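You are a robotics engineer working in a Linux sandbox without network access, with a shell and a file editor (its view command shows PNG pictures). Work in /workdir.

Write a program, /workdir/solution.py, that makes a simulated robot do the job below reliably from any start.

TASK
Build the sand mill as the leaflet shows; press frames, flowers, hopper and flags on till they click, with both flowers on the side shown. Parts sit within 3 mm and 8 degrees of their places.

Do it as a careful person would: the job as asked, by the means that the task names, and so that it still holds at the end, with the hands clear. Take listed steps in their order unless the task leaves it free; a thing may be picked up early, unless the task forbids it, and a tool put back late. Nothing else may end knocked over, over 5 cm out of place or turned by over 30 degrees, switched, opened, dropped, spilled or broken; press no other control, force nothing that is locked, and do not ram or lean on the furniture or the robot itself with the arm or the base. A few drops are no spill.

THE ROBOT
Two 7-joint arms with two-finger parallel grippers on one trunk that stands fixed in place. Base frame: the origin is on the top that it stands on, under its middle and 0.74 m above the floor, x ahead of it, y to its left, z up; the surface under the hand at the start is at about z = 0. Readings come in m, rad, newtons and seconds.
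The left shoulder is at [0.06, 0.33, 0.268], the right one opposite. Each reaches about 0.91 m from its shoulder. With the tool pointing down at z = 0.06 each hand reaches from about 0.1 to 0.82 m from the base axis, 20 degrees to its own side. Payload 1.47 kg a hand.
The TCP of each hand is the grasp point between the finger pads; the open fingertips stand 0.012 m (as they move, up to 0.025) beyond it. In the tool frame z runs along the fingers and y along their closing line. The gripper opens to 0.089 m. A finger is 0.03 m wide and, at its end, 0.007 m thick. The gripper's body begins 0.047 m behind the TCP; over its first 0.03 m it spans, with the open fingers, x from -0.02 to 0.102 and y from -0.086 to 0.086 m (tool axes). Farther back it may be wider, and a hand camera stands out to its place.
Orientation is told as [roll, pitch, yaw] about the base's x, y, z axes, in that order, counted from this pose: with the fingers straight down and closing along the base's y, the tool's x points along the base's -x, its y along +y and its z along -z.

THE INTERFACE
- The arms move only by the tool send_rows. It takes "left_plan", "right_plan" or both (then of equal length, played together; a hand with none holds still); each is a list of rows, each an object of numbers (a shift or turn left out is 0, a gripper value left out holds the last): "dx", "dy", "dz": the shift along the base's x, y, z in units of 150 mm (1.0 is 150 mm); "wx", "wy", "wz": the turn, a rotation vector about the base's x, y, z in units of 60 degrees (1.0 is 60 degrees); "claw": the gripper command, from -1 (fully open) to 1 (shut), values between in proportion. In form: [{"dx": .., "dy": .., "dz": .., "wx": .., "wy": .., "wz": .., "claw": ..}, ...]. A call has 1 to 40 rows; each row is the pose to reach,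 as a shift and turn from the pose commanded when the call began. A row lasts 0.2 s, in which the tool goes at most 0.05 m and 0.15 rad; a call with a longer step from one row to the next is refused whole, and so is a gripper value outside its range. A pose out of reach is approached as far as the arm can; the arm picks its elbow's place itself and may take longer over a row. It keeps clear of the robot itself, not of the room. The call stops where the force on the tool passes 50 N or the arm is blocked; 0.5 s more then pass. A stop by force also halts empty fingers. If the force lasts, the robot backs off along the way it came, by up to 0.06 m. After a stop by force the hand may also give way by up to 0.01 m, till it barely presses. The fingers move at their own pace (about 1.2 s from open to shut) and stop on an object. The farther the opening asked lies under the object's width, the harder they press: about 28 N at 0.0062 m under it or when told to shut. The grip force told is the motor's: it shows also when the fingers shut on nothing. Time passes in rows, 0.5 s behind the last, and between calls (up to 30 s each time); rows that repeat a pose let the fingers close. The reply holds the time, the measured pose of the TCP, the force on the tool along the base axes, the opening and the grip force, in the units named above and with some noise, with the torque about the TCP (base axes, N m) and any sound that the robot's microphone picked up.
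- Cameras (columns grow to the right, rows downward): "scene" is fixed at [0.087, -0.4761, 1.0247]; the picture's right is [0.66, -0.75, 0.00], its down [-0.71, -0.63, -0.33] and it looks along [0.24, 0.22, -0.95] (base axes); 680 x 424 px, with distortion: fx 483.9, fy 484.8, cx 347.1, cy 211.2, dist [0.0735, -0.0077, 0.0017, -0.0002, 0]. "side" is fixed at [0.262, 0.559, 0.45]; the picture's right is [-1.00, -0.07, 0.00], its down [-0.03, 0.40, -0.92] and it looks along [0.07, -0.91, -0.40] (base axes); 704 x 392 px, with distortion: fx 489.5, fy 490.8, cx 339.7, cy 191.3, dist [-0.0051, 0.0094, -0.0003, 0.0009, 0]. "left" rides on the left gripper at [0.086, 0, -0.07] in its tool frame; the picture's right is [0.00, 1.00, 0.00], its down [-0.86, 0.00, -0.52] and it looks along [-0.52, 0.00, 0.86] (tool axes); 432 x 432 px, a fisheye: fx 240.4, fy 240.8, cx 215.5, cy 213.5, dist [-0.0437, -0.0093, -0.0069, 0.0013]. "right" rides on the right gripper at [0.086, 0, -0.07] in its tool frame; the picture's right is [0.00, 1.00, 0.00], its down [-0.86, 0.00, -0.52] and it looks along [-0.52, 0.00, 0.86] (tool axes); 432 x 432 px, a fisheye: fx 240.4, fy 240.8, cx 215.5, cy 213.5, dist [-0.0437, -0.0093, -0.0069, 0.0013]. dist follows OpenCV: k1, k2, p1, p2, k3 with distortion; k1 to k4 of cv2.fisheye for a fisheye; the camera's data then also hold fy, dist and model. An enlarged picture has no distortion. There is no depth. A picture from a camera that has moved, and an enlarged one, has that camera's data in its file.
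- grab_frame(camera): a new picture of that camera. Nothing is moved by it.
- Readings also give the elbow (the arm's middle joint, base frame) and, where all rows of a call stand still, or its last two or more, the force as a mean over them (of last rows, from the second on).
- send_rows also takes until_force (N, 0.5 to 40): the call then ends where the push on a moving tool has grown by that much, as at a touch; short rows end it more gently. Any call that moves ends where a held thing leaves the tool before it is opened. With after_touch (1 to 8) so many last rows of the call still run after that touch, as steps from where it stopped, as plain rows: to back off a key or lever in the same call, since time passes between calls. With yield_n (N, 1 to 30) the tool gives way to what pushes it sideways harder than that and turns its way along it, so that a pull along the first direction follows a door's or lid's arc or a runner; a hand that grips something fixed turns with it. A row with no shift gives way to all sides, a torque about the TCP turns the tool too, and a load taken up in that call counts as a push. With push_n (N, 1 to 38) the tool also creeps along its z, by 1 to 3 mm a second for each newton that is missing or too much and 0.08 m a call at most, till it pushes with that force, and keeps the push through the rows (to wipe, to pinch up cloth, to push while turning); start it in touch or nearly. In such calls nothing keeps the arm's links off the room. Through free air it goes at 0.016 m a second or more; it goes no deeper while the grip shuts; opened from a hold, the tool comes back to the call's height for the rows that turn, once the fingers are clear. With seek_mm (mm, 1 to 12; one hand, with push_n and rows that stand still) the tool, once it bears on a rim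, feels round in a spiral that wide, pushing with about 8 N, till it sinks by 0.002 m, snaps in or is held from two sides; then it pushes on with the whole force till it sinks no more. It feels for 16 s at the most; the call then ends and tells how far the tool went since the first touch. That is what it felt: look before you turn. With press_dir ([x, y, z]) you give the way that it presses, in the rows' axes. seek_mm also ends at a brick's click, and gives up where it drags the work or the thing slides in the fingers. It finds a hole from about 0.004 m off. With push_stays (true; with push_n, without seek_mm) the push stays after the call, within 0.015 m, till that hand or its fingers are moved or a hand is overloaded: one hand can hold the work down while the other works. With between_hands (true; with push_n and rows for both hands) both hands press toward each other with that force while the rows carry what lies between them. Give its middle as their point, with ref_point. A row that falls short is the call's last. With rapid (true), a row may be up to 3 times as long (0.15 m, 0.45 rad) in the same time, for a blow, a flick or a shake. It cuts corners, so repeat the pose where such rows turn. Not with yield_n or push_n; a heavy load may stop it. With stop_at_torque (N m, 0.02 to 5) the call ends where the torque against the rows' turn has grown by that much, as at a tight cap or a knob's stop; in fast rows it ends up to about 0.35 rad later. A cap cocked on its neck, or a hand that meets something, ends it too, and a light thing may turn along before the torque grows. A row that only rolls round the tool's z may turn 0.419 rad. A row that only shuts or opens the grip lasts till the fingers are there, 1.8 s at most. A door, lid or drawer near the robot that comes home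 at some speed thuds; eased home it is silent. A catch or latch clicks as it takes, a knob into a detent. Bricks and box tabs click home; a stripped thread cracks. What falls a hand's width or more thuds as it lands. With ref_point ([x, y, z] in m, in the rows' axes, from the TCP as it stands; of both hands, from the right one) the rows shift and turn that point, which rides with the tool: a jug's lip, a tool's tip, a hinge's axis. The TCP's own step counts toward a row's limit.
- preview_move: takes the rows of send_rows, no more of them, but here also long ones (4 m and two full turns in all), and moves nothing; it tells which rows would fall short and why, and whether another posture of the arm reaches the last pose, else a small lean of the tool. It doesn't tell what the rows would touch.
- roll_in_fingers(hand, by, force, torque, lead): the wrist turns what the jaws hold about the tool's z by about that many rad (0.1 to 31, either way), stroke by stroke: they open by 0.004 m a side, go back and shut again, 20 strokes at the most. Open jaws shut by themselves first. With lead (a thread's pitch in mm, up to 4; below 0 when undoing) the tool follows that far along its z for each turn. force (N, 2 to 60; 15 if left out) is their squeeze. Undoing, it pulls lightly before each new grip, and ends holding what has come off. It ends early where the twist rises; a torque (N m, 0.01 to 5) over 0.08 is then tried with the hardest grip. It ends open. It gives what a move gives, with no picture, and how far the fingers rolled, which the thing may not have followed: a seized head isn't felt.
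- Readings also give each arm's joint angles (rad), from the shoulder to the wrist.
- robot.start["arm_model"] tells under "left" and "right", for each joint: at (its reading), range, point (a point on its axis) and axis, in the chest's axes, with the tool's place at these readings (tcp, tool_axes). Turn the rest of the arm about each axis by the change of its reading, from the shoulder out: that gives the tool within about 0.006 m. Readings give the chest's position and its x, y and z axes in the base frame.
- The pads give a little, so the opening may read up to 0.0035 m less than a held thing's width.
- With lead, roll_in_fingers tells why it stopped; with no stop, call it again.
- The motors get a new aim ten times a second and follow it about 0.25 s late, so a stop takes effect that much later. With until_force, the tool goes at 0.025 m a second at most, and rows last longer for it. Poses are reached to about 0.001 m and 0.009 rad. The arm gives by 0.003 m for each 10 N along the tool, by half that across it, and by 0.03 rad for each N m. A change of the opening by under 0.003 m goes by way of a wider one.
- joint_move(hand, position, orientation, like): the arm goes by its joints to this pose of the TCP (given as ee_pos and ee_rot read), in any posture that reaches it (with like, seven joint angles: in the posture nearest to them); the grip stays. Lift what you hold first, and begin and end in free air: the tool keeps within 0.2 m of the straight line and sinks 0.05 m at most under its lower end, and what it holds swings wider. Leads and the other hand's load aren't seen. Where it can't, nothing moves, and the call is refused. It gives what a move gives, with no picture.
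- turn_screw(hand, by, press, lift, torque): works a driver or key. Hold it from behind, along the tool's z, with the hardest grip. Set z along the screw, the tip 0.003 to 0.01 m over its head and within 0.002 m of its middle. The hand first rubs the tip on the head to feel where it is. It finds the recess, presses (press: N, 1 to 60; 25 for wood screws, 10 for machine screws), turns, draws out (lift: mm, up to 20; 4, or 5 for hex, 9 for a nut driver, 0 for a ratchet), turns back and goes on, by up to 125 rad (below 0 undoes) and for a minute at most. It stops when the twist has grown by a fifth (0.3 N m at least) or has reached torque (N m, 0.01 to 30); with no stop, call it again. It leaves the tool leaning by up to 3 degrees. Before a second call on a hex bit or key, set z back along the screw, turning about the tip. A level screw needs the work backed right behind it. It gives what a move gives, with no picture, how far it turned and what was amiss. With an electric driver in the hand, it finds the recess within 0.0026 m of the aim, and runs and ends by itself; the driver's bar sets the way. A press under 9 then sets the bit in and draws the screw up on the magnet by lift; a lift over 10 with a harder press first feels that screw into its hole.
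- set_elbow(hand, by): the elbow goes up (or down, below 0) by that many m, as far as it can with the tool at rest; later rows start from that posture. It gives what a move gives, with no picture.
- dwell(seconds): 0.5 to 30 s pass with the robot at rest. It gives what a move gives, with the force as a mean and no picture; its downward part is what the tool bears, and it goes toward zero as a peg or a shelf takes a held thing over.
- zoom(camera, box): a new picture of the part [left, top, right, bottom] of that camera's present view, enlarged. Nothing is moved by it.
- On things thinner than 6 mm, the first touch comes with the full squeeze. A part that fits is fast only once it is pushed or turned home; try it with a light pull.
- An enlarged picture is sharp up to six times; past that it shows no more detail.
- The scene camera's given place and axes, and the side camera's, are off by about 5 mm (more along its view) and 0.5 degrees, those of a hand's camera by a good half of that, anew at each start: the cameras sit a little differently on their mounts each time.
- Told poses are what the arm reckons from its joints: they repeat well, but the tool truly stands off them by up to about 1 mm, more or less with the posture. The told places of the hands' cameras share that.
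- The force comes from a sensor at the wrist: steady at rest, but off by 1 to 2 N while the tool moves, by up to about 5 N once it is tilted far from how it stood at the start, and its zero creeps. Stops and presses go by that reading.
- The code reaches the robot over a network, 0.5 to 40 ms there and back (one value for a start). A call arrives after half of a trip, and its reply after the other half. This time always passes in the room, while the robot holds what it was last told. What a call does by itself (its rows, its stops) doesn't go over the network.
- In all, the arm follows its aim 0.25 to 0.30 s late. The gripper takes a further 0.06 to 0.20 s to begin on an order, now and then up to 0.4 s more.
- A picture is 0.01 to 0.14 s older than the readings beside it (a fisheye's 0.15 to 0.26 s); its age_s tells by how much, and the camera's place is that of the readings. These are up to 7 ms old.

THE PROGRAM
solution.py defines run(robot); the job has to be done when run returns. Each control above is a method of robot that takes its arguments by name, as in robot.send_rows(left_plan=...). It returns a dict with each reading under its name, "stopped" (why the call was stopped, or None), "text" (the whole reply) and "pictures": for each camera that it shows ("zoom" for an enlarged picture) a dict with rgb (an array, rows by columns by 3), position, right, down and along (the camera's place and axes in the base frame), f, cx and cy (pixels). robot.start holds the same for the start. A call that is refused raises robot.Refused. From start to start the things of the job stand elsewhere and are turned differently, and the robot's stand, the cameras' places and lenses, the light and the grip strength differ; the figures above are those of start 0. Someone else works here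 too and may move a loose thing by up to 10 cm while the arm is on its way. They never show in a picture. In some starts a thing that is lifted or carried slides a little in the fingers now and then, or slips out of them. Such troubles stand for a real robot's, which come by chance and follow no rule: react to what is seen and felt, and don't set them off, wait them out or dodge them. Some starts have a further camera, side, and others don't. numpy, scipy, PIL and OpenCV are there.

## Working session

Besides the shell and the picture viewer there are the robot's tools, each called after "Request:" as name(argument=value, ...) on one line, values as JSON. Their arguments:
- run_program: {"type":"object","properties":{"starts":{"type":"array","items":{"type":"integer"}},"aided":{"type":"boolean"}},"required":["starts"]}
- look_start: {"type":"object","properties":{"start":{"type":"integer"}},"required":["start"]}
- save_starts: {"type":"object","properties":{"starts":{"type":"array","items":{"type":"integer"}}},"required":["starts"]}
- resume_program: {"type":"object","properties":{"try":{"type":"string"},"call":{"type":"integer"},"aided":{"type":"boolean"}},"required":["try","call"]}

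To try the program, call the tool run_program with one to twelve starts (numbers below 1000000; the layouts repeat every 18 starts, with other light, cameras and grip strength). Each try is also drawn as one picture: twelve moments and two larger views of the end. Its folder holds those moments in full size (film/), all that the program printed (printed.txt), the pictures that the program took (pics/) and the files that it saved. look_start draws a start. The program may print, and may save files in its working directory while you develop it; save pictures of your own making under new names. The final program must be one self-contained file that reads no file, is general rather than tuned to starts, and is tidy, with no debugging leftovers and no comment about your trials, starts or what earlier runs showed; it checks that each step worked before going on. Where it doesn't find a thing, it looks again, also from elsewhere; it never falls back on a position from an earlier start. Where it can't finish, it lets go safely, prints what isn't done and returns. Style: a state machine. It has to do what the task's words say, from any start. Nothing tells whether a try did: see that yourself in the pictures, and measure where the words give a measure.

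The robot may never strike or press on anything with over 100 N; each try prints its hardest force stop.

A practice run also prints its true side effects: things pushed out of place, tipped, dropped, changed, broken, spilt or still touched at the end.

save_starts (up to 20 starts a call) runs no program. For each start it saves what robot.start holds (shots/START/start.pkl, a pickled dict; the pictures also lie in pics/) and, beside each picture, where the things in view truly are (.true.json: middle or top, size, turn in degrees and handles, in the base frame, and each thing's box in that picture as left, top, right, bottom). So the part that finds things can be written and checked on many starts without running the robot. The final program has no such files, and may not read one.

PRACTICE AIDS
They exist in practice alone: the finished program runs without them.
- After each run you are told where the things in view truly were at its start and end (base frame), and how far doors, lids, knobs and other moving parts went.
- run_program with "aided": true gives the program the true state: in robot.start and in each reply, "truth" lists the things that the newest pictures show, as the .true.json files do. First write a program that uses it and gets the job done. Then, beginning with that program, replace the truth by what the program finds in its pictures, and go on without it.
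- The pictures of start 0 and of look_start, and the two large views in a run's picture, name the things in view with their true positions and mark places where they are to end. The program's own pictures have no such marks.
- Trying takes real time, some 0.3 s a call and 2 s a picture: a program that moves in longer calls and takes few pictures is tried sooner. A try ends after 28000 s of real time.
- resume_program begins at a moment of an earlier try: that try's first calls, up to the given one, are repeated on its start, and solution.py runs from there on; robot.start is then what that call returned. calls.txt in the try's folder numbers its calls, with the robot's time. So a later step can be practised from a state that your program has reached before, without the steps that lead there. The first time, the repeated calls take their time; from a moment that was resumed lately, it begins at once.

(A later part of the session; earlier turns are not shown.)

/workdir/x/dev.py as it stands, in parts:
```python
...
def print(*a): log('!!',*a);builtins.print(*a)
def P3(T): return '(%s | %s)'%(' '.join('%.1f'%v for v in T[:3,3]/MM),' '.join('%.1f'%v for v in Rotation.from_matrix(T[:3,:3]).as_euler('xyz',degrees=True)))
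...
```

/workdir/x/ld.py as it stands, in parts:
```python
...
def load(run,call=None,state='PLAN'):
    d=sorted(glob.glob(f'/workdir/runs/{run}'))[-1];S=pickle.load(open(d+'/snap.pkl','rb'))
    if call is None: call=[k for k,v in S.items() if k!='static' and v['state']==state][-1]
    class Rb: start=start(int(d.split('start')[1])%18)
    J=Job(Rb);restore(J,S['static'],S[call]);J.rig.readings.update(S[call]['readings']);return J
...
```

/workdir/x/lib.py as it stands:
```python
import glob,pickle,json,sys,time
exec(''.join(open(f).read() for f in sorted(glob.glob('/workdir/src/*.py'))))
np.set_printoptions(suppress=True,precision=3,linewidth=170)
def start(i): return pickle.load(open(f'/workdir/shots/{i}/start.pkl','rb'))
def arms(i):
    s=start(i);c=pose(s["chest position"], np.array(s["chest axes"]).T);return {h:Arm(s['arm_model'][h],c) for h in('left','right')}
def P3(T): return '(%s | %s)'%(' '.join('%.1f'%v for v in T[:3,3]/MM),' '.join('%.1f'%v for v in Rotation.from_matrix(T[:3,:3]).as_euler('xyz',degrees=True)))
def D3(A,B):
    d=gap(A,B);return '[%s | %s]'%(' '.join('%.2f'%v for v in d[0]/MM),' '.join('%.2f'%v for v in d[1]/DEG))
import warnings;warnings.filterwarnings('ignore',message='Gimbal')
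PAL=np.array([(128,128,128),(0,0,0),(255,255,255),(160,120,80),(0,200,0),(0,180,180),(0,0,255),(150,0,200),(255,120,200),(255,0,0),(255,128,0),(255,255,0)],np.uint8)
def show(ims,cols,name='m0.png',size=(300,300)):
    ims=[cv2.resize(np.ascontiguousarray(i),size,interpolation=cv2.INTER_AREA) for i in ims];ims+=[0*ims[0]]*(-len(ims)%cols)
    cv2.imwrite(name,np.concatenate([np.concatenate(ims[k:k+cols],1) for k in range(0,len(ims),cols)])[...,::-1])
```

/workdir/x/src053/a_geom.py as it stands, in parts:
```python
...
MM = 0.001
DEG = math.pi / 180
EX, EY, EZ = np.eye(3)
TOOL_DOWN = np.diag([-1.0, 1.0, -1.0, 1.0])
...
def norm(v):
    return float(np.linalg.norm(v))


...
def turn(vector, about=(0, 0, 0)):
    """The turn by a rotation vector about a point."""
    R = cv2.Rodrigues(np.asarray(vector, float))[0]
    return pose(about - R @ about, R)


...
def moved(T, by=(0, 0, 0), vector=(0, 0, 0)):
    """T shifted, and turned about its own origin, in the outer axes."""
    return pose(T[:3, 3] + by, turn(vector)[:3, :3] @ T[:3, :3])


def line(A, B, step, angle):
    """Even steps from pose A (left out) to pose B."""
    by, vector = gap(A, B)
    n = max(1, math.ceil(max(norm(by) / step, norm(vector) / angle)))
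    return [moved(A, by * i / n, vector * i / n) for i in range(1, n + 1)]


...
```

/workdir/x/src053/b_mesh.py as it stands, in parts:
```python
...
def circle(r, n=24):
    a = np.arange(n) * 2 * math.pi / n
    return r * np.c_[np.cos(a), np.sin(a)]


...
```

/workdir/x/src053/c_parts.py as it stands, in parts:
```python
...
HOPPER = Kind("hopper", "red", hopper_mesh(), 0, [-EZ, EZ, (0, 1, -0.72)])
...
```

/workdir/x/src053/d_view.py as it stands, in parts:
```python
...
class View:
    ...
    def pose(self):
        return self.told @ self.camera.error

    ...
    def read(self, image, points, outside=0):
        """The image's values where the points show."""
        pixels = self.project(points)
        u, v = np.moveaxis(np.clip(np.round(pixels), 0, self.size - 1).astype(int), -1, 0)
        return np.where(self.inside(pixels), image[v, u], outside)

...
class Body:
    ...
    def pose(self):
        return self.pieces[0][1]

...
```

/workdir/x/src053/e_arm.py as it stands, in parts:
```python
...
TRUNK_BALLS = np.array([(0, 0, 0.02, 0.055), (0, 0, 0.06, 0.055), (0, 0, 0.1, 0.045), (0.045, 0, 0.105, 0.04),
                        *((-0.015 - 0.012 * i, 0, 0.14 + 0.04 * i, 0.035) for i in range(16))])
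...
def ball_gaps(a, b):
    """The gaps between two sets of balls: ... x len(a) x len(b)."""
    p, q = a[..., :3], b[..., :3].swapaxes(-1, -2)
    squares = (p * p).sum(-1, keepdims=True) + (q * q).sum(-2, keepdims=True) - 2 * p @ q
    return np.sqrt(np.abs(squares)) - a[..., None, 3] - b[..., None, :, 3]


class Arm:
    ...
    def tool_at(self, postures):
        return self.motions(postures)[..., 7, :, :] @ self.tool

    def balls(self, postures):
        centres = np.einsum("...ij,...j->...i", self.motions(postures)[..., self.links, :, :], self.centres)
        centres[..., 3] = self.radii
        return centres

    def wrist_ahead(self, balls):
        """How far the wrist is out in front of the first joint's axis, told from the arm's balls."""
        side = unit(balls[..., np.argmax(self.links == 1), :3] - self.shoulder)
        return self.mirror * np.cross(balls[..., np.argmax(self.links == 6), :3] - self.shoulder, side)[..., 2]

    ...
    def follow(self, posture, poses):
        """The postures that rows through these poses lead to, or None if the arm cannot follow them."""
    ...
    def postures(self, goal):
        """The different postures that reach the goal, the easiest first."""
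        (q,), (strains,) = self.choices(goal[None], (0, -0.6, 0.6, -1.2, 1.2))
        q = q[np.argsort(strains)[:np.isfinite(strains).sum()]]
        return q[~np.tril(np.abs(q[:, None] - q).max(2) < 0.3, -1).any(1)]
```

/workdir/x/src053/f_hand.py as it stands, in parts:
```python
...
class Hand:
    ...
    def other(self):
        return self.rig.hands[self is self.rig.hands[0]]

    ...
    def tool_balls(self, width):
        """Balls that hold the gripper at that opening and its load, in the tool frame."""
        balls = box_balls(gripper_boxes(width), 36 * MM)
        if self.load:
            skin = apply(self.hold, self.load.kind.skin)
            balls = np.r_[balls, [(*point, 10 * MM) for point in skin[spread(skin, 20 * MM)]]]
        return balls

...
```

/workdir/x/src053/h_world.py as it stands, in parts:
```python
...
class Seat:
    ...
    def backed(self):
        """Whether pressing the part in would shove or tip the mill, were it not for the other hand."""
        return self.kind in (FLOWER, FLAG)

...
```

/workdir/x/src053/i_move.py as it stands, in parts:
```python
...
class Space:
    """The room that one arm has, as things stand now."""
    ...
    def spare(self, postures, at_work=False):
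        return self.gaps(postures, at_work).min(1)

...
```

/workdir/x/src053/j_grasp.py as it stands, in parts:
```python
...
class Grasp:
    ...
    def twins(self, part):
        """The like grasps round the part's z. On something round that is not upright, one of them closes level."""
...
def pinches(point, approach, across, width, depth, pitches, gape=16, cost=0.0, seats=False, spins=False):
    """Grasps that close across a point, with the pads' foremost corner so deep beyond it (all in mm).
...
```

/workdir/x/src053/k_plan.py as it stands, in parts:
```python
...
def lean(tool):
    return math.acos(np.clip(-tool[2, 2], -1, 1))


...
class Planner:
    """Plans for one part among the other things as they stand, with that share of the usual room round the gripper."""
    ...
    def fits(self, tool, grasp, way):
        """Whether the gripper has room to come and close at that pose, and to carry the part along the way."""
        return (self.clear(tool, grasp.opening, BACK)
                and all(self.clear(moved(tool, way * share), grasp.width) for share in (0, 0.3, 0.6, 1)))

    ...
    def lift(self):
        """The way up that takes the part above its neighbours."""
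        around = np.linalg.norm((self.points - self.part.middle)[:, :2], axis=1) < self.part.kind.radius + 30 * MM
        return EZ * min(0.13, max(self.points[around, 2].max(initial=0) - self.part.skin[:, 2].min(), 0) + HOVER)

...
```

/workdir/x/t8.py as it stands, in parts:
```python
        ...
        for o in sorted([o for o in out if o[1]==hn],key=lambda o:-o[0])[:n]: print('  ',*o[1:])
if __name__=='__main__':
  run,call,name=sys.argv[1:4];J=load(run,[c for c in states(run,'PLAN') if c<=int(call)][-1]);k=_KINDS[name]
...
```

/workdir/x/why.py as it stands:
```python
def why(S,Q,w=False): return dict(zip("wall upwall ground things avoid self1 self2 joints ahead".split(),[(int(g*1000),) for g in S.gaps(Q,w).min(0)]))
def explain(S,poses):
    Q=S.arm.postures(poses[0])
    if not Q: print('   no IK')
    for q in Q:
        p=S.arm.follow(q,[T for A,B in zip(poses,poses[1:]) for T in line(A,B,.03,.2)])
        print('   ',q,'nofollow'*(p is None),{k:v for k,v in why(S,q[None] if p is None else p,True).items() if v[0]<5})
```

```bash
cd /workdir; export OMP_NUM_THREADS=1; grep -n -A3 'HOPPER\|def hopper\|RAKE =\|SPADE =\|def rake\|def spade' src/c_parts.py | head -50; cat > x/t19.py <<'E'
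exec(open('x/t8.py').read().split("if __name__")[0])
J=load('053_start159',479);p=[p for p in J.world.loose if p.kind is HOPPER][0];J.world.tight=2
P=Planner(J.world,J.hands,p);lift=P.lift();h=J.hands[1];S=P.spaces[h]
def ev(tag,G):
    out=[]
    for g in G:
      for t in g.twins(p):
        T=p.pose@t.tool
        if lean(T)<65*DEG and T[1,2]<0.02 and P.fits(T,t,lift):
            S.tool=h.tool_balls(t.opening);poses=[backed(T),T,moved(T,lift)]
            for q in S.arm.postures(poses[0])[:2]:
                pa=S.arm.follow(q,[X for A,B in zip(poses,poses[1:]) for X in line(A,B,.03,.2)])
                if pa is not None: out.append((S.spare(pa,True).min(),P3(T@TOOL_DOWN),q.round(2).tolist(),{k:v[0] for k,v in why(S,pa,True).items() if v[0]<10}))
    out.sort(key=lambda o:-o[0]);print(tag,sum(o[0]>0 for o in out),*(out[0][1:] if out else []))
for x in (0,9):
  for d in (10,6):
    for pit in (18,22,26,30,45): ev((x,d,pit),pinches((x,0,39),-EZ,EY,58.2,d,(pit,),10))
for roll in (0,8,15,25,35):
  for pit in (0,15,30):
    G=[replace(g,tool=turn(EY*roll*DEG,np.array((25.5,0,41))*MM)@g.tool) for g in pinches((25.5,0,41),-EZ,EX,7,4,(pit,),12)]
    ev(('rim',roll,pit),G)
E
python3 x/t19.py
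```

```text
47:def hopper_mesh():
48-    return lathe((6.8, 0), (7.8, 1.5), (7.8, 9), (13.4, 9), (29.1, 31.2), (29.1, 47), (26.6, 47),
49-                 (26.6, 35.2), (20.5, 35.2), (4.5, 9), n=32)
50-
--
64:def spade_mesh():
65-    return handle_mesh(58.8) + slab(mirrored([(7.8, 58.8), (14.5, 64), (14.5, 87.5), (6, 98)]), 1.9)
66-
67-
68:def rake_mesh():
69-    head = prism(oblong(15.9, 2.8), 59.7, 70.2) + prism(oblong(1.8, 1.8), 70.2, 88).copies(np.linspace(-14, 14, 4))
70-    return handle_mesh(59.7) + head
71-
--
140:HOPPER = Kind("hopper", "red", hopper_mesh(), 0, [-EZ, EZ, (0, 1, -0.72)])
141-SIEVE = Kind("sieve", "white", sieve_mesh(), 0, [-EZ, (0, 1, 0.82)])
142-FLAG = Kind("flag", "yellow", POLE + PENNANT, 1, [(1, 0.12, 0.03), (-1, 0.12, 0.03), (0.6, -1, 0.03), (-0.6, -1, 0.03)],
143-            count=2)
144:SPADE = Kind("spade", "red", spade_mesh(), 2, [EY, -EZ], foot=18 * MM)
145:RAKE = Kind("rake", "blue", rake_mesh(), 2, [EY, -EZ], foot=18 * MM)
146-RACK = Kind("rack", "wood", prism(oblong(36, 98), 0, 16), 2, [-EZ])
147-STAND = Kind("stand", "wood", stand_mesh(), 1, [-EZ])
148-LEAFLET = Kind("leaflet", "white", prism(oblong(1, 210), 9, 307).at(turn(EY * 30 * DEG)), 1, [-EZ])
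149:KIT = [BASE, ROOF, FLOOR, BIG_WHEEL, SMALL_WHEEL, HOPPER, TALL_FRAME, SHORT_FRAME, SIEVE, FLOWER, SPADE, RAKE, FLAG]
150-# Parts that stand upright in or on a holder, and how high their origin is there.
151-HELD_AT = {TALL_FRAME: 16 * MM, SHORT_FRAME: 16 * MM, SPADE: 4 * MM, RAKE: 4 * MM, FLOWER: 22 * MM}
152-
(0, 10, 18) 0 (394.8 -490.7 53.3 | -0.0 -18.0 -100.2) [-0.26, -0.15, 0.0, 2.6, -0.48, 0.73, -1.29] {'wall': -7}
(0, 10, 22) 0
(0, 10, 26) 0
(0, 10, 30) 0
(0, 10, 45) 0
(0, 6, 18) 0 (394.8 -490.7 57.3 | -0.0 -18.0 -100.2) [-0.26, -0.16, 0.0, 2.6, -0.47, 0.74, -1.3] {'wall': -6}
(0, 6, 22) 4 (395.0 -489.3 57.8 | -0.0 -22.0 -100.2) [-0.21, -0.15, 0.0, 2.59, -0.57, 0.77, -1.18] {'wall': 5}
(0, 6, 26) 0
(0, 6, 30) 0
(0, 6, 45) 0
(9, 10, 18) 0 (392.6 -499.3 53.3 | -0.0 -18.0 -115.2) [-0.28, -0.09, 0.0, 2.51, -0.43, 0.81, -1.09] {'wall': -15}
(9, 10, 22) 0 (393.4 -498.2 53.8 | -0.0 -22.0 -100.2) [-0.24, -0.14, 0.0, 2.6, -0.58, 0.75, -1.19] {'wall': -3}
(9, 10, 26) 2 (393.7 -496.8 54.0 | -0.0 -26.0 -100.2) [-0.19, -0.12, 0.0, 2.59, -0.67, 0.79, -1.08] {}
(9, 10, 30) 0
(9, 10, 45) 0
(9, 6, 18) 2 (396.4 -481.8 57.3 | -0.0 -18.0 -100.2) [-0.24, -0.16, 0.0, 2.6, -0.47, 0.75, -1.27] {'wall': 1}
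(9, 6, 22) 0 (393.4 -498.2 57.8 | -0.0 -22.0 -100.2) [-0.24, -0.15, 0.0, 2.59, -0.57, 0.76, -1.2] {'wall': -2}
(9, 6, 26) 2 (393.7 -496.8 58.0 | -0.0 -26.0 -100.2) [-0.19, -0.13, 0.0, 2.59, -0.66, 0.8, -1.09] {}
(9, 6, 30) 4 (393.9 -495.6 58.2 | -0.0 -30.0 -100.2) [-0.14, -0.11, 0.0, 2.58, -0.73, 0.84, -0.98] {}
(9, 6, 45) 0
('rim', 0, 0) 0 (379.1 -476.2 61.6 | -0.0 -0.0 -145.2) [-0.43, -0.23, -0.0, 2.62, 0.0, 0.75, -1.04] {'wall': -20}
('rim', 0, 15) 1 (405.2 -473.5 64.4 | -0.0 15.0 139.8) [-0.83, -0.39, 0.54, 2.8, 0.23, 0.44, 0.21] {'wall': 8}
('rim', 0, 30) 22 (375.8 -475.1 65.3 | -0.0 -30.0 -115.2) [-0.08, -0.08, 0.0, 2.5, -0.59, 1.01, -0.82] {}
('rim', 8, 0) 2 (377.4 -473.8 61.4 | 8.0 -0.0 -145.2) [-0.89, -0.39, 0.55, 2.75, 0.21, 0.62, -1.14] {'wall': 7}
('rim', 8, 15) 13 (364.4 -493.2 64.2 | 8.3 -14.8 -87.3) [-0.84, -0.51, 0.53, 2.9, 0.16, 0.46, -2.11] {}
('rim', 8, 30) 29 (372.7 -473.6 65.1 | 9.2 -29.7 -119.8) [-0.06, -0.18, 0.0, 2.63, -0.7, 0.91, -0.65] {}
('rim', 15, 0) 6 (376.0 -471.8 60.9 | -15.0 0.0 34.8) [-0.78, -0.47, 0.52, 2.87, 0.14, 0.49, 2.13] {}
('rim', 15, 15) 16 (373.6 -471.8 63.6 | -15.5 14.5 45.9) [-0.76, -0.4, 0.58, 2.78, -0.24, 0.61, 2.3] {}
('rim', 15, 30) 15 (419.4 -474.7 64.5 | 17.2 28.8 118.3) [-0.03, -0.07, -0.0, 2.53, -0.79, 0.88, 1.7] {}
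('rim', 25, 0) 12 (408.2 -466.1 59.7 | 25.0 -0.0 154.8) [0.48, -0.02, -0.57, 2.43, -0.52, 0.96, 0.7] {}
('rim', 25, 15) 20 (411.6 -465.9 62.2 | -25.8 -13.5 -33.7) [-0.06, -0.09, 0.0, 2.54, -0.68, 0.87, -2.06] {}
('rim', 25, 30) 14 (423.1 -473.3 63.0 | 28.3 26.9 123.5) [0.03, 0.09, -0.0, 2.37, -0.74, 1.06, 1.64] {}
('rim', 35, 0) 13 (409.5 -463.3 57.9 | 35.0 -0.0 154.8) [0.01, 0.09, -0.0, 2.35, -0.62, 1.09, 0.86] {}
('rim', 35, 15) 23 (422.0 -469.6 60.2 | 35.9 12.2 133.5) [0.57, 0.23, -0.58, 2.24, -0.49, 1.12, 1.18] {}
('rim', 35, 30) 17 (426.6 -472.1 60.9 | 39.0 24.1 128.1) [0.63, 0.29, -0.57, 2.22, -0.57, 1.15, 1.47] {}
```

```bash
cd /workdir; export OMP_NUM_THREADS=1; cat > x/t21.py <<'E'
exec(open('x/ld.py').read())
R=pickle.load(open('/tmp/R.pkl','rb'));J=load('053_start151',441);H={h.name:h for h in J.hands}
X=np.array([np.abs(r[5]-r[4]) for r in R]);dt=np.array([r[3] for r in R])
PL=np.array([H[r[2]].arm.tool_at(np.linspace(r[4],r[5],17))[:,:3,3] for r in R]);L=np.linalg.norm(np.diff(PL,axis=1),axis=2).sum(1)
im=np.full((600,1400,3),255,np.uint8)
for x,l,t,r in zip(X.max(1),L,dt,R):
    c=(0,0,255) if r[6] else (0,0,0)
    cv2.circle(im,(int(x*120),600-int(t*50)),1+3*r[6],c,-1);cv2.circle(im,(700+int(l*700),600-int(t*50)),1+3*r[6],c,-1)
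cv2.imwrite('/tmp/d.png',im)
E
python3 x/t21.py
```

```text
(no output)
```

View /tmp/d.png

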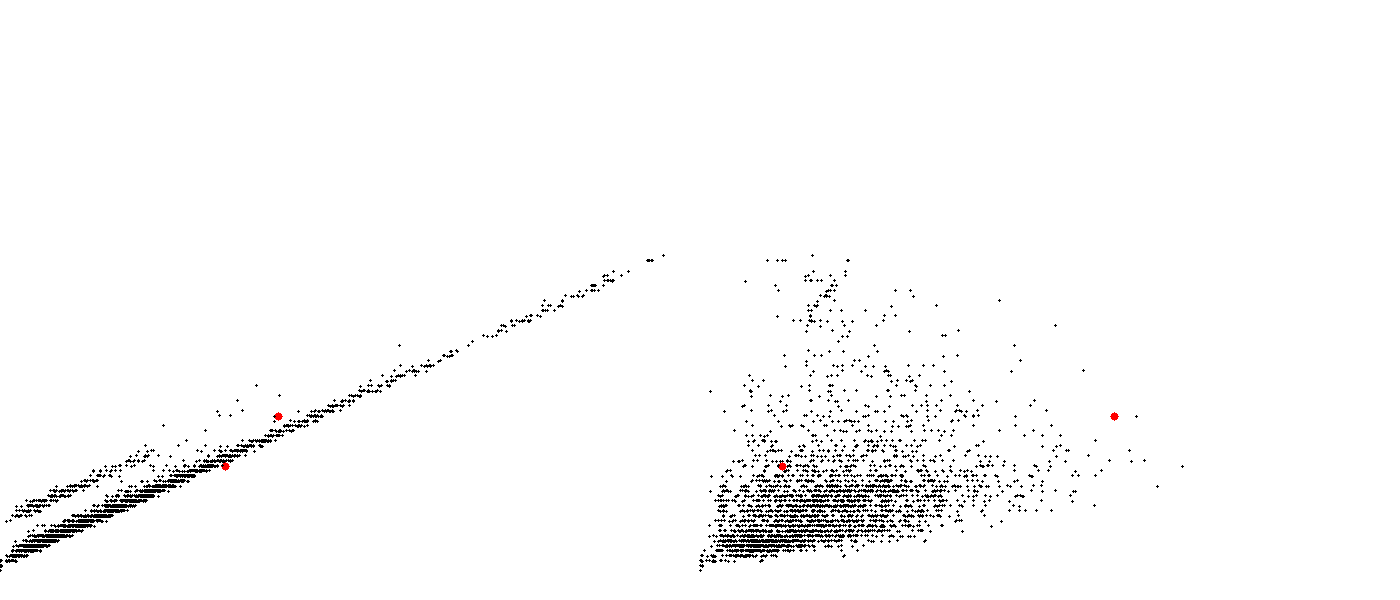

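```bash
cd /workdir; export OMP_NUM_THREADS=1; cat > x/t21.py <<'E'
exec(open('x/ld.py').read())
R=pickle.load(open('/tmp/R.pkl','rb'));J=load('053_start151',441);H={h.name:h for h in J.hands}
for h in J.hands: h.load=None
X=np.array([np.abs(r[5]-r[4]) for r in R]);dt=np.array([r[3] for r in R]);ex=dt-(0.65+1.12*X.max(1))
F=[]
for r in R:
    h=H[r[2]];Q=np.linspace(r[4],r[5],17);pl=h.arm.tool_at(Q)[:,:3,3];B=h.balls(Q).reshape(17,-1,4);links=np.r_[h.arm.links,np.full(B.shape[1]-len(h.arm.links),7)]
    O=h.other.balls(r[7]) if r[7] is not None else np.array([[5,5,5,.1]])
    F.append([np.linalg.norm(pl-np.linspace(pl[0],pl[-1],17),axis=1).max(),pl[[0,-1],2].min()-pl[:,2].min(),pl[0,2],pl[-1,2],pl[:,2].min(),ball_gaps(B[:,links>=1],TRUNK_BALLS).min(),ball_gaps(B[:,links>=1],O).min(),ball_gaps(B[:,links>=5],B[:,links<=2]).min(),h.arm.wrist_ahead(B).min(),norm(pl[0]-pl[-1])])
F=np.array(F)*1000
print('bulge sink z0 z1 zmin trunk other self ahead dist')
np.set_printoptions(suppress=True,linewidth=200)
for name,m in(('plain',ex<.3),('up',ex>=.3)):
    print(name,m.sum());print(np.percentile(F[m],[0,1,10,50,90,99,100],axis=0).round())
for i in [i for i in range(len(R)) if (ex[i]>.3 and X[i].max()>1.25) or R[i][6]]+list(np.flatnonzero(ex>.5)[::12]):
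    r=R[i];print(r[0][-3:],r[1],r[2][0],'%.1f'%ex[i],'BLK'*r[6],r[4].round(2),r[5].round(2),F[i].round())
E
python3 x/t21.py
```

```text
bulge sink z0 z1 zmin trunk other self ahead dist
plain 2913
[[   0.    0.   50.   50.   49.    5.    4.   13.  -67.    0.]
 [   0.    0.   70.   68.   66.   20.   19.   34.   26.   19.]
 [   2.    0.   93.   89.   80.   57.   32.   57.   80.   58.]
 [  13.    0.  248.  242.  177.  173.   93.  105.  224.  149.]
 [  53.    0.  379.  374.  366.  185.  290.  151.  379.  298.]
 [  98.   15.  492.  493.  419.  209. 7828.  188.  541.  450.]
 [ 119.   31.  596.  596.  539.  250. 7944.  194.  616.  595.]]
up 403
[[   0.    0.   60.   63.   60.   12.   11.    3.   24.   33.]
 [   1.    0.   72.   71.   67.   24.   20.   41.   38.   44.]
 [   4.    0.   97.  131.   87.   86.   33.   81.  184.   98.]
 [  18.    0.  211.  220.  158.  173.   85.  119.  296.  203.]
 [  56.    0.  345.  341.  285.  184.  213.  156.  396.  349.]
 [  96.   15.  494.  495.  407.  197.  379.  189.  551.  549.]
 [ 116.   26.  579.  579.  520.  245. 7911.  194.  617.  638.]]
128 552 l 0.4  [ 1.32  0.58 -0.21  1.53  0.96  0.46  2.  ] [ 1.16  0.63 -0.04  1.38  0.22  1.55  0.68] [ 54.   1. 224. 146. 145. 175.  46. 181. 531. 228.]
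128 618 l 0.8  [ 0.88  0.79  0.05  1.07  0.23  0.99 -0.77] [ 0.   -0.42 -0.01  2.57  0.7   1.62  0.78] [116.   0. 205. 240. 205. 173.  70. 101. 257. 500.]
129 350 l 0.4  [ 0.66  0.41  0.51  1.99 -0.93  0.33 -0.32] [ 1.2   0.55  0.06  1.73  0.19  1.2  -2.61] [ 57.   3. 153.  73.  70. 104.  56. 151. 407. 182.]
131 484 r 0.5  [ 0.28 -0.15 -0.12  2.3  -0.64  0.92 -0.54] [ 0.23 -0.45  0.01  2.81  1.07  0.9   1.05] [ 46.   7. 225. 165. 158. 173. 135.  75. 216. 286.]
135 454 r 0.3  [-0.13 -0.21  0.07  2.35 -0.62  1.08 -0.04] [ 0.18 -0.32  0.02  2.72  1.12  0.86  1.04] [ 52.   9. 224. 160. 151. 174. 255.  85. 246. 334.]
136 366 l 0.7  [-0.43 -0.35  0.11  2.5   1.33  1.83  2.64] [ 0.86 -0.23  0.01  2.21  0.    1.17 -0.69] [ 73.  15. 371. 253. 238. 173.  69. 108. 276. 197.]
136 425 r 0.4  [-0.2  -0.58  0.51  2.86  0.12  1.31 -0.38] [ 0.1   0.23  0.02  2.6   1.27  1.19 -2.22] [ 58.   0. 112.  67.  67. 165. 106.  58. 170. 244.]
136 654 r 0.3  [-0.75 -1.22  0.2   2.39  0.96  2.07  2.66] [ 0.25 -0.38  0.02  2.06 -0.08  1.44  1.03] [ 57.   0. 427. 355. 355.  57. 316. 103.  24. 211.]
137 291 l 0.9  [ 1.34 -0.13 -0.12  1.96 -0.32  1.18 -0.95] [ 1.07  0.67  0.01  1.52 -0.    0.95  0.97] [ 25.   0. 326.  83.  83. 181.  27. 156. 362. 283.]
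137 330 r 1.1  [-0.11 -0.28  0.03  2.62  0.26  1.19  0.71] [-0.27  0.23  0.02  2.81  1.42  1.28  2.69] [ 39.   0. 129.  63.  63. 182. 136.  72. 230. 140.]
138 294 l 0.9  [ 0.87 -0.41  0.01  2.59  0.38  1.81  0.66] [ 1.44 -0.19  0.09  2.24 -0.74  1.12 -1.36] [ 96.  24. 220. 273. 195.  92.  42.  41. 257. 297.]
138 324 l 0.3  [1.23 0.04 0.04 2.01 0.   1.08 0.97] [ 1.    0.14 -0.    1.82  0.01  1.18 -0.57] [  5.   0. 224. 246. 224. 167.  57. 152. 403. 138.]
138 368 l 0.3  [ 1.09  0.07  0.04  2.38  0.08  1.16 -1.74] [ 0.4   0.24 -0.01  2.66  1.87  1.14 -2.89] [ 94.   0.  88.  72.  72.  27. 118.  91. 278. 162.]
139 467 r 0.5  [-1.18 -0.04  0.02  2.6   1.6   0.39  1.03] [-1.07 -0.04 -0.09  2.48  0.85  1.   -0.62] [ 31.   0. 105. 130. 105. 245. 153.  98. 294. 126.]
139 679 r 0.9  [ 0.06 -0.16  0.14  2.61  1.27  1.02 -0.63] [-0.25 -0.67 -0.    2.18 -0.    1.64 -0.19] [ 53.   0. 163. 381. 163. 177.  58.  96. 196. 373.]
140 527 r 0.3  [ 0.47 -0.44 -0.02  2.59 -0.69  1.46 -0.84] [ 0.09 -0.46  0.1   2.62 -0.02  0.8   0.71] [ 33.  12. 224. 199. 186. 173. 150.  95. 243. 122.]
143 495 r 0.4  [ 0.18 -0.45 -0.09  2.54 -0.4   1.15 -0.23] [ 0.2  -0.43  0.03  2.8   1.06  0.94  1.03] [ 41.   4. 209. 162. 158. 174. 139.  76. 220. 251.]
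144 404 l 0.3  [ 1.15  0.07  0.1   2.31  0.73  1.   -2.2 ] [ 1.67 -0.26  0.04  2.24 -0.74  1.01 -1.59] [ 50.   0. 135. 309. 135.  14.  40. 126. 320. 179.]
144 557 l 0.3  [ 0.38  0.13 -0.13  1.96  0.85  1.69  1.24] [ 1.34 -0.14  0.09  1.89 -0.39  1.13 -2.1 ] [ 69.  21. 280. 377. 259. 154.  80. 156. 360. 295.]
145 548 r 0.7  [-0.06 -0.45  0.02  2.65 -0.32  0.68 -0.09] [ 0.26 -0.34  0.01  2.73  1.1   0.87  1.04] [ 27.  10. 201. 162. 152. 174. 129.  84. 242. 274.]
145 593 l 0.8  [-0.1  -0.59 -0.2   2.55  1.02  1.51  1.07] [ 0.77 -0.47 -0.07  2.42  0.35  1.48 -0.25] [ 28.   0. 349. 256. 256. 164.  45. 104. 222. 215.]
145 675 l 0.3  [-0.34 -0.16  0.08  2.4   0.89  1.56  2.76] [ 0.83 -0.2   0.06  2.02  0.02  1.32  0.87] [ 34.   4. 241. 309. 237. 173. 148. 118. 321. 241.]
146 438 l 0.3  [ 0.41 -0.2   0.05  2.89  1.11  1.17 -2.43] [ 1.62 -0.47  0.04  2.54 -0.72  1.18 -1.26] [108.   2. 102. 249. 100.  31. 119.  57. 212. 171.]
146 548 l 0.6  [ 1.23  0.68 -0.07  1.55  1.08  0.35  1.83] [1.14 0.68 0.02 1.33 0.2  1.18 0.55] [ 46.   0. 156. 141. 141. 178.  31. 180. 543. 114.]
146 550 r 0.3  [-1.33 -1.05  0.3   2.17  0.55  2.23  0.82] [ 0.02 -0.15  0.24  1.58  0.56  1.5   0.8 ] [ 84.   0. 414. 495. 414.  58.  33.  78.  38. 340.]
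146 584 l 0.5  [ 0.67  0.45  0.04  1.28  0.55  1.13 -0.08] [-0.02 -0.23 -0.01  2.21  0.73  1.79  1.31] [ 62.   0. 345. 316. 316. 173. 226. 136. 329. 388.]
149 544 r 0.3  [ 0.32 -0.16  0.04  2.55 -0.77  1.21 -0.76] [ 0.38 -0.23 -0.    2.31  0.67  0.79 -0.04] [ 59.   9. 156. 272. 147. 173. 125. 103. 295. 308.]
150 556 r 0.5  [ 0.07 -0.43 -0.13  2.65 -0.33  0.87 -0.33] [-0.03 -0.38 -0.01  2.75  0.95  1.06  0.93] [ 33.  21. 171. 162. 142. 176. 160.  82. 234. 194.]
150 633 l 0.3  [ 0.18 -0.43 -0.01  2.08  0.21  1.42 -1.25] [ 0.41 -0.71  0.    2.22 -0.    1.62  0.29] [  8.   0. 371. 377. 371. 173. 382. 135. 186. 111.]
150 731 l 0.5  [-0.32 -0.32  0.09  2.15  0.96  1.96 -0.7 ] [0.92 0.01 0.07 1.79 0.   1.34 0.98] [ 52.   4. 405. 312. 308. 173. 147. 140. 308. 270.]
151 413 l 0.8  [ 1.59  0.39 -0.98  1.9   1.87  2.01 -0.64] [ 1.78  0.67 -0.5   1.79  1.53  0.34  1.69] [ 65.   0. 421.  94.  94.  93.  29. 163. 304. 352.]
151 421 l 1.1  [ 1.78  0.76 -0.53  1.65  1.42  0.38  1.85] [ 1.27  0.38 -0.1   1.89 -0.27  0.52  0.04] [ 15.   0. 104. 157. 104.  77.  50. 161. 468. 156.]
151 422 l 1.3  [ 1.27  0.38 -0.1   1.89 -0.27  0.52  0.04] [ 1.28  0.35 -0.    2.18 -1.63  0.33 -1.09] [ 17.   0. 157.  78.  78.  87.  65. 138. 410. 127.]
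151 442 r -0.1 BLK [ 0.78 -0.1  -0.3   2.63  0.07  1.12  0.14] [ 0.05 -0.39 -0.02  2.85  0.98  1.22 -1.74] [ 30.   0.  75. 150.  75. 173. 252.  70. 213.  97.]
151 553 r 0.8  [ 0.04 -0.45  0.2   2.55  0.27  0.7  -0.44] [ 0.25 -0.43  0.02  2.8   1.1   0.88  1.05] [ 16.   0. 239. 164. 164. 174. 129.  76. 220. 167.]
151 642 r 0.5 BLK [ 0.09 -0.19 -0.08  2.76 -1.2   0.67  2.19] [ 0.74 -0.16 -0.04  2.1   0.94  1.04 -0.13] [ 98.   0.  97. 350.  97. 173.  87.  80. 245. 569.]
152 522 r 0.4  [ 0.22 -0.33 -0.16  2.49 -0.04  1.1  -0.44] [ 0.07 -0.36  0.    2.73  0.97  1.01  0.97] [ 21.   2. 181. 163. 161. 174. 158.  84. 240. 145.]
152 616 l 0.4  [ 0.72  0.8   0.41  1.21  0.12  1.19 -1.54] [0.3  0.12 0.   2.18 0.64 1.26 0.95] [ 36.   2. 150. 157. 149. 173. 126. 138. 394. 356.]
152 685 l 0.3  [0.89 0.22 0.33 1.82 0.45 1.78 1.03] [ 0.65 -0.75  0.04  2.59  0.27  1.06  2.32] [ 21.   0. 252. 285. 252.  79.  52.  99. 189. 249.]
154 629 l 1.3  [ 1.13  0.3  -0.16  1.93 -0.56  0.49 -1.02] [ 1.13  0.85 -0.01  1.25  0.38  1.56  1.12] [ 55.   2. 199.  78.  77. 172.  71. 158. 450. 255.]
154 661 r 0.4  [ 0.43 -0.15  0.12  2.2   1.13  1.05  2.63] [ 0.61 -0.23  0.03  1.99  0.36  1.21  1.1 ] [ 16.   0. 322. 359. 322. 174.  54. 136. 335.  69.]
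158 364 l 0.3  [ 1.09 -0.5   0.05  2.74 -0.21  1.15  0.41] [ 0.48 -0.86  0.01  2.63  0.29  1.18  2.15] [ 13.   0. 145. 287. 145. 102.  24.  82. 163. 167.]
158 389 l 0.9  [ 1.44 -0.23  0.01  2.49 -0.83  0.94 -1.22] [ 1.2  -0.   -0.38  2.63  0.45  1.13 -2.07] [ 63.   0. 196.  65.  65.  33.  95.  96. 267. 214.]
158 491 l 0.6  [ 1.33  1.08 -0.04  0.93  0.37  0.67  2.52] [ 1.24  0.81 -0.06  1.02  0.1   1.18  1.27] [ 10.   0.  99. 185.  99. 117.  44. 194. 599. 161.]
158 557 r 0.8  [ 0.48 -0.33 -0.05  2.69 -0.75  1.26 -0.72] [ 0.21 -0.47  0.38  2.45  0.96  0.5   0.85] [ 77.   8. 156. 338. 148. 173.  77.  88. 238. 388.]
158 693 l 0.4  [-0.47 -0.75  0.17  2.85  0.96  1.69  2.25] [ 0.85 -0.19  0.04  2.01  0.01  1.33  0.89] [ 61.   0. 238. 309. 238. 162. 152.   3. 172. 206.]
159 311 l 1.0  [ 0.49 -0.36  0.02  2.28  0.36  1.16  1.68] [ 1.43 -0.18 -0.01  2.53 -0.4   1.35 -0.15] [ 44.   0. 286. 143. 143.  56.  25. 105. 294. 234.]
161 554 l 0.5  [ 0.91  0.45  0.02  1.7  -0.01  1.03 -0.02] [ 0.18  0.01 -0.14  2.24  0.89  1.56 -2.31] [ 54.   0. 138. 236. 138. 173.  91. 134. 367. 272.]
128 199 l 1.1  [ 1.3   0.06 -0.03  2.15 -0.04  1.07 -0.39] [ 1.16  0.06 -0.13  2.11 -0.14  1.21 -0.48] [  4.   0. 161. 173. 161.  94.  86. 141. 391. 126.]
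129 250 r 1.1  [0.37 0.16 0.   1.49 0.19 1.65 0.9 ] [ 0.29 -0.15 -0.06  2.27  0.67  1.31  1.  ] [  5.   0. 348. 236. 236. 173.  74. 131. 340. 154.]
130 338 l 0.8  [ 0.62 -0.4   0.5   2.32  0.36  0.89  2.68] [0.48 0.02 0.29 1.85 0.4  1.12 2.38] [ 17.   0. 285. 316. 285. 174.  38. 124. 242. 173.]
131 116 l 0.9  [ 0.93 -0.03  0.04  2.32  0.    0.85  0.98] [ 0.86 -0.04 -0.01  2.3   0.09  0.81  0.83] [  1.   0. 149. 165. 149. 187.  72. 125. 351.  50.]
131 599 l 1.0  [1.14 0.14 0.13 1.89 0.48 0.77 1.32] [1.3  0.48 0.01 1.88 0.45 0.65 1.83] [  8.   0. 275.  87.  87. 167.  24. 160. 431. 188.]
135 420 l 1.0  [ 0.73  0.33 -0.02  1.92  0.01  0.89 -0.22] [ 0.73  0.19 -0.    1.86 -0.07  0.94 -0.2 ] [  2.   0. 127. 225. 127. 181. 170. 158. 447. 101.]
136 350 r 0.9  [ 1.18  0.8   0.05  1.34  0.5   1.2  -0.49] [ 0.92 -0.07 -0.03  1.85  0.56  0.99  0.72] [ 35.   0.  83. 391.  83. 174.  26. 163. 383. 371.]
137 105 l 0.9  [ 0.59 -0.26 -0.07  2.35 -0.02  1.06  0.53] [ 0.68 -0.11  0.15  2.21  0.01  0.83  0.84] [ 10.   0. 214. 233. 214. 177. 150. 123. 309. 166.]
137 1175 l 0.9  [ 0.82 -0.56  0.07  2.87  0.83  1.09 -2.2 ] [ 0.24 -0.22  0.01  2.91  1.7   1.16 -2.67] [ 35.   0. 152. 150. 150.  37. 141.  41. 194. 191.]
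138 413 l 0.9  [ 1.09 -0.09 -0.02  2.42  0.52  1.16 -1.92] [ 0.43 -0.09 -0.01  2.73  1.76  1.06 -2.61] [ 49.   0. 146. 154. 146.  27. 104.  84. 259. 201.]
139 379 r 0.9  [-0.09 -0.77 -0.01  2.59 -0.    1.33  1.55] [-0.74 -0.22 -0.03  2.35  0.45  1.19  1.1 ] [ 24.   0. 258. 211. 211. 176. 104.  99. 184. 180.]
140 91 l 0.9  [ 0.49 -0.51 -0.03  2.56 -0.02  1.1   0.47] [ 0.85 -0.02  0.07  2.32 -0.    0.84  0.93] [ 20.   0. 214. 145. 145. 175. 137. 102. 242. 216.]
143 455 r 0.9  [ 0.17 -0.22 -0.19  2.33  0.2   0.86 -0.27] [ 0.85 -0.39  0.02  2.27  0.01  1.26  0.04] [ 41.   0. 228. 282. 228. 173. 112. 126. 287. 334.]
145 278 l 0.9  [ 0.54 -0.13 -0.03  2.49  0.    0.78  0.51] [0.65 0.02 0.15 2.04 0.01 0.99 0.88] [ 12.   0. 129. 229. 129. 176. 145. 109. 310. 194.]
145 719 l 0.9  [0.68 0.   0.06 1.91 0.   1.01 0.13] [ 0.78 -0.1   0.17  1.93  0.01  1.31  0.15] [  6.   0. 296. 305. 296. 180.  32. 157. 368. 132.]
149 92 l 0.9  [ 0.13 -0.43 -0.01  2.5  -0.01  1.08  0.12] [ 0.59 -0.14 -0.    2.24  0.08  0.95  0.79] [ 17.   0. 214. 221. 214. 173. 335. 108. 263. 219.]
150 192 r 0.9  [ 0.38 -0.46 -0.55  2.07  0.07  1.59  1.2 ] [ 0.14  0.22 -0.01  1.92  0.4   1.56  0.55] [ 23.   0. 350. 190. 190. 173.  53. 150. 211. 251.]
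150 586 l 0.9  [ 1.17  1.07  0.39  0.91  0.04  0.55 -0.59] [ 0.8  -0.04  0.52  1.85 -0.63  1.56 -0.44] [ 49.   0. 174. 346. 174. 142.  23. 161. 339. 496.]
151 292 r 0.9  [ 1.04 -0.03 -0.03  2.03 -0.09  1.15 -0.52] [ 0.87 -0.33  0.01  2.36  0.    1.11 -0.69] [  4.   0. 244. 233. 233. 188. 155. 122. 296.  98.]
152 125 l 1.0  [ 0.53 -0.26 -0.01  2.35 -0.    1.05  0.52] [ 0.84  0.02  0.09  2.08 -0.16  0.85  1.12] [ 18.   0. 214. 228. 214. 175. 100. 123. 311. 210.]
154 317 r 0.9  [ 0.81 -0.1  -0.17  1.9  -0.18  1.05  0.84] [ 0.9  -0.24 -0.04  2.32 -0.01  1.06  0.87] [ 12.   0. 349. 219. 219. 185. 132. 126. 318. 221.]
158 310 r 0.9  [-0.04 -0.31  0.    2.25  0.07  0.31 -0.41] [ 0.02  0.05 -0.07  2.43  0.15  0.56 -0.74] [ 30.   0. 416.  98.  98. 178. 125. 116. 308. 336.]
159 311 l 1.0  [ 0.49 -0.36  0.02  2.28  0.36  1.16  1.68] [ 1.43 -0.18 -0.01  2.53 -0.4   1.35 -0.15] [ 44.   0. 286. 143. 143.  56.  25. 105. 294. 234.]
160 496 r 0.9  [ 0.26 -0.43 -0.04  2.48 -0.47  1.24 -1.15] [ 0.36 -0.3  -0.1   2.29 -0.45  1.16 -0.99] [  0.   0. 232. 262. 232. 173. 276. 111. 265.  86.]
161 490 r 0.9  [ 0.28 -0.63 -0.02  2.61 -0.45  1.3  -1.17] [ 0.62 -0.12 -0.12  2.2  -0.45  1.27 -0.83] [ 10.   0. 232. 226. 226. 173. 276.  97. 215. 164.]
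```

```bash
cd /workdir; export OMP_NUM_THREADS=1; cat > x/t22.py <<'E'
exec(open('x/ld.py').read())
np.set_printoptions(suppress=True,linewidth=200)
for a,like in((441,[0.05,-0.39,-0.02,2.85,0.98,1.22,-1.74]),(638,[0.74,-0.16,-0.04,2.1,0.94,1.04,-0.13])):
    J=load('053_start151',a);h=J.hands[1];S=Space(J.world,h,h.other.balls())
    for q in np.linspace(h.posture,like,9): print(q.round(2),P3(h.arm.tool_at(q)@TOOL_DOWN),{k:v[0] for k,v in why(S,q[None]).items()})
    print()
E
python3 x/t22.py; ls runs/053_start151/film; grep -l 'leant on' runs/*/out.txt; grep -h -m1 -B1 'leant on' runs/04[3-9]*/out.txt runs/037*/out.txt | cut -c1-260
```

```text
[ 0.76 -0.1  -0.28  2.63  0.07  1.12  0.14] (252.8 -208.7 75.4 | 0.2 -30.1 -162.7) {'wall': 26, 'upwall': 79, 'ground': 14, 'things': 15, 'avoid': 166, 'self1': 70, 'self2': 235, 'joints': 42, 'ahead': 261}
[ 0.67 -0.13 -0.25  2.66  0.18  1.13 -0.1 ] (243.3 -201.8 81.0 | -12.3 -29.3 -153.4) {'wall': 17, 'upwall': 76, 'ground': 19, 'things': 23, 'avoid': 163, 'self1': 67, 'self2': 239, 'joints': 39, 'ahead': 255}
[ 0.58 -0.17 -0.21  2.69  0.3   1.15 -0.33] (237.3 -193.4 88.0 | -23.5 -24.9 -145.2) {'wall': 10, 'upwall': 75, 'ground': 25, 'things': 26, 'avoid': 160, 'self1': 64, 'self2': 234, 'joints': 37, 'ahead': 249}
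[ 0.49 -0.21 -0.18  2.71  0.41  1.16 -0.57] (235.0 -184.1 96.2 | -32.4 -17.5 -139.2) {'wall': 4, 'upwall': 74, 'ground': 34, 'things': 18, 'avoid': 158, 'self1': 61, 'self2': 230, 'joints': 34, 'ahead': 242}
[ 0.4  -0.24 -0.15  2.74  0.52  1.17 -0.8 ] (236.5 -174.7 105.4 | -38.8 -8.1 -135.4) {'wall': 1, 'upwall': 75, 'ground': 42, 'things': 10, 'avoid': 157, 'self1': 58, 'self2': 227, 'joints': 31, 'ahead': 235}
[ 0.32 -0.28 -0.12  2.77  0.64  1.18 -1.04] (241.7 -166.0 115.5 | -42.8 2.8 -133.2) {'wall': 0, 'upwall': 77, 'ground': 50, 'things': 0, 'avoid': 157, 'self1': 54, 'self2': 227, 'joints': 29, 'ahead': 227}
[ 0.23 -0.32 -0.08  2.8   0.75  1.2  -1.27] (250.5 -158.8 126.3 | -44.6 14.4 -132.0) {'wall': 1, 'upwall': 80, 'ground': 61, 'things': 5, 'avoid': 157, 'self1': 51, 'self2': 228, 'joints': 26, 'ahead': 219}
[ 0.14 -0.35 -0.05  2.82  0.87  1.21 -1.51] (262.4 -153.8 137.8 | -44.2 26.5 -131.0) {'wall': 5, 'upwall': 84, 'ground': 72, 'things': 12, 'avoid': 159, 'self1': 48, 'self2': 232, 'joints': 23, 'ahead': 211}
[ 0.05 -0.39 -0.02  2.85  0.98  1.22 -1.74] (277.1 -151.5 149.7 | -41.0 38.5 -129.0) {'wall': 10, 'upwall': 89, 'ground': 86, 'things': 8, 'avoid': 160, 'self1': 45, 'self2': 231, 'joints': 20, 'ahead': 203}

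[ 0.09 -0.19 -0.08  2.76 -1.2   0.67  2.19] (408.7 -410.0 97.6 | 0.0 37.8 113.4) {'wall': -13, 'upwall': 89, 'ground': 37, 'things': 20, 'avoid': 159, 'self1': 55, 'self2': 243, 'joints': 29, 'ahead': 234}
[ 0.17 -0.19 -0.08  2.68 -0.93  0.71  1.9 ] (425.5 -376.0 113.4 | 4.9 32.0 120.8) {'wall': 10, 'upwall': 86, 'ground': 47, 'things': 41, 'avoid': 158, 'self1': 64, 'self2': 243, 'joints': 37, 'ahead': 254}
[ 0.25 -0.19 -0.07  2.6  -0.67  0.76  1.61] (436.6 -330.4 128.4 | 7.1 24.0 128.3) {'wall': 11, 'upwall': 84, 'ground': 55, 'things': 57, 'avoid': 157, 'self1': 73, 'self2': 245, 'joints': 46, 'ahead': 273}
[ 0.33 -0.18 -0.06  2.51 -0.4   0.81  1.32] (441.7 -273.4 145.0 | 6.0 14.6 136.5) {'wall': 13, 'upwall': 81, 'ground': 63, 'things': 1000, 'avoid': 157, 'self1': 82, 'self2': 244, 'joints': 54, 'ahead': 289}
[ 0.42 -0.18 -0.06  2.43 -0.13  0.85  1.03] (440.0 -206.4 165.9 | 1.2 5.3 146.3) {'wall': 15, 'upwall': 79, 'ground': 78, 'things': 37, 'avoid': 157, 'self1': 90, 'self2': 240, 'joints': 62, 'ahead': 303}
[ 0.5  -0.17 -0.06  2.35  0.14  0.9   0.74] (430.5 -131.7 194.5 | -7.5 -2.2 158.4) {'wall': 18, 'upwall': 77, 'ground': 103, 'things': 42, 'avoid': 144, 'self1': 98, 'self2': 238, 'joints': 71, 'ahead': 316}
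[ 0.58 -0.17 -0.05  2.27  0.4   0.95  0.45] (412.0 -53.2 233.7 | -19.8 -5.9 172.7) {'wall': 22, 'upwall': 75, 'ground': 144, 'things': 24, 'avoid': 79, 'self1': 106, 'self2': 240, 'joints': 79, 'ahead': 327}
[ 0.66 -0.16 -0.04  2.18  0.67  0.99  0.16] (383.9 24.2 285.4 | -34.4 -4.1 -172.2) {'wall': 26, 'upwall': 73, 'ground': 204, 'things': 53, 'avoid': 7, 'self1': 113, 'self2': 244, 'joints': 87, 'ahead': 335}
[ 0.74 -0.16 -0.04  2.1   0.94  1.04 -0.13] (346.6 94.9 350.5 | -49.2 3.6 -159.1) {'wall': 30, 'upwall': 72, 'ground': 278, 'things': 1000, 'avoid': -46, 'self1': 120, 'self2': 246, 'joints': 94, 'ahead': 342}

00_0s.png
01_35s.png
02_81s.png
03_140s.png
04_195s.png
05_299s.png
06_411s.png
07_566s.png
08_741s.png
09_918s.png
10_1074s.png
11_1201s.png
runs/007_start11/out.txt
runs/009_start11/out.txt
runs/021_start11/out.txt
runs/037_start8/out.txt
runs/044_start91/out.txt
runs/044_start93/out.txt
runs/047_start119/out.txt
runs/051_start139/out.txt
runs/053_start151/out.txt
  HOLD (-5.7 -0.4 76.3 | -180.0 -0.4 -38.2)
   #692 t=1054.7 cpu 0.6 send_rows  right (317.9 -84.2 271.7 | -0.5 0.4 44.1) F[0.2, 0.0, 0.9] w6.4/27 the right forearm leant on something, up to 58 N stops so far: 1 stopped in row 13 (right hand): the arm was blocked; the commanded pose is now the measured 
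--
   #611 t=951.8 cpu 0.0 joint_move  left (358.2 -82.4 164.1 | 0.2 -24.9 89.5) F[0.4, 0.1, 0.4] w5.9/27 q[1.02 0.49 0.03 1.54 -0.23 1.49 -0.47] dq 0.03
   #612 t=956.0 cpu 1.6 joint_move  right (239.8 -248.8 494.5 | -18.7 2.3 80.7) F[-0.1, -0.6, -0.7] w74.2/0 q[0.21 -0.96 0.18 2.02 -0.04 1.80 2.04] dq 1.42 LIKE [-0.29 -1.3   0.19  2.75  1.38  2.93  0.91] the right forearm leant on something, up to 31 N stops 
--
   #309 t=433.3 cpu 1.2 joint_move  right (199.8 -246.1 414.4 | 6.9 2.8 -130.7) F[0.2, 0.3, 0.2] w62.8/0 q[-0.01 -1.11 0.23 2.25 0.15 1.87 -0.70] dq 0.04
   #310 t=436.5 cpu 0.0 joint_move  right (105.3 -213.8 454.8 | -15.0 -22.9 -3.6) F[0.3, 0.1, 0.4] w62.8/0 q[0.59 -1.09 0.43 2.08 -0.10 2.06 -2.26] dq 0.64 LIKE [ 0.23 -1.3   0.47  2.07  0.01  2.06 -2.9 ] the right forearm leant on something, up to 36 N stops 
--
   #768 t=1181.6 cpu 0.7 joint_move  right (188.5 -316.9 423.2 | 19.8 4.8 87.2) F[0.3, 0.2, 0.0] w0.0/18 q[-1.03 -1.01 0.47 2.06 0.13 2.25 0.90] dq 0.03
   #769 t=1186.3 cpu 0.0 joint_move  right (41.4 -283.2 395.5 | -4.6 0.1 -30.4) F[0.2, 0.2, 0.0] w0.0/18 q[0.33 -1.38 0.15 2.27 0.13 2.31 -2.17] dq 3.10 the right forearm leant on something, up to 60 N hardest press of base, trunk or arm so far: 56 N stops so 
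```

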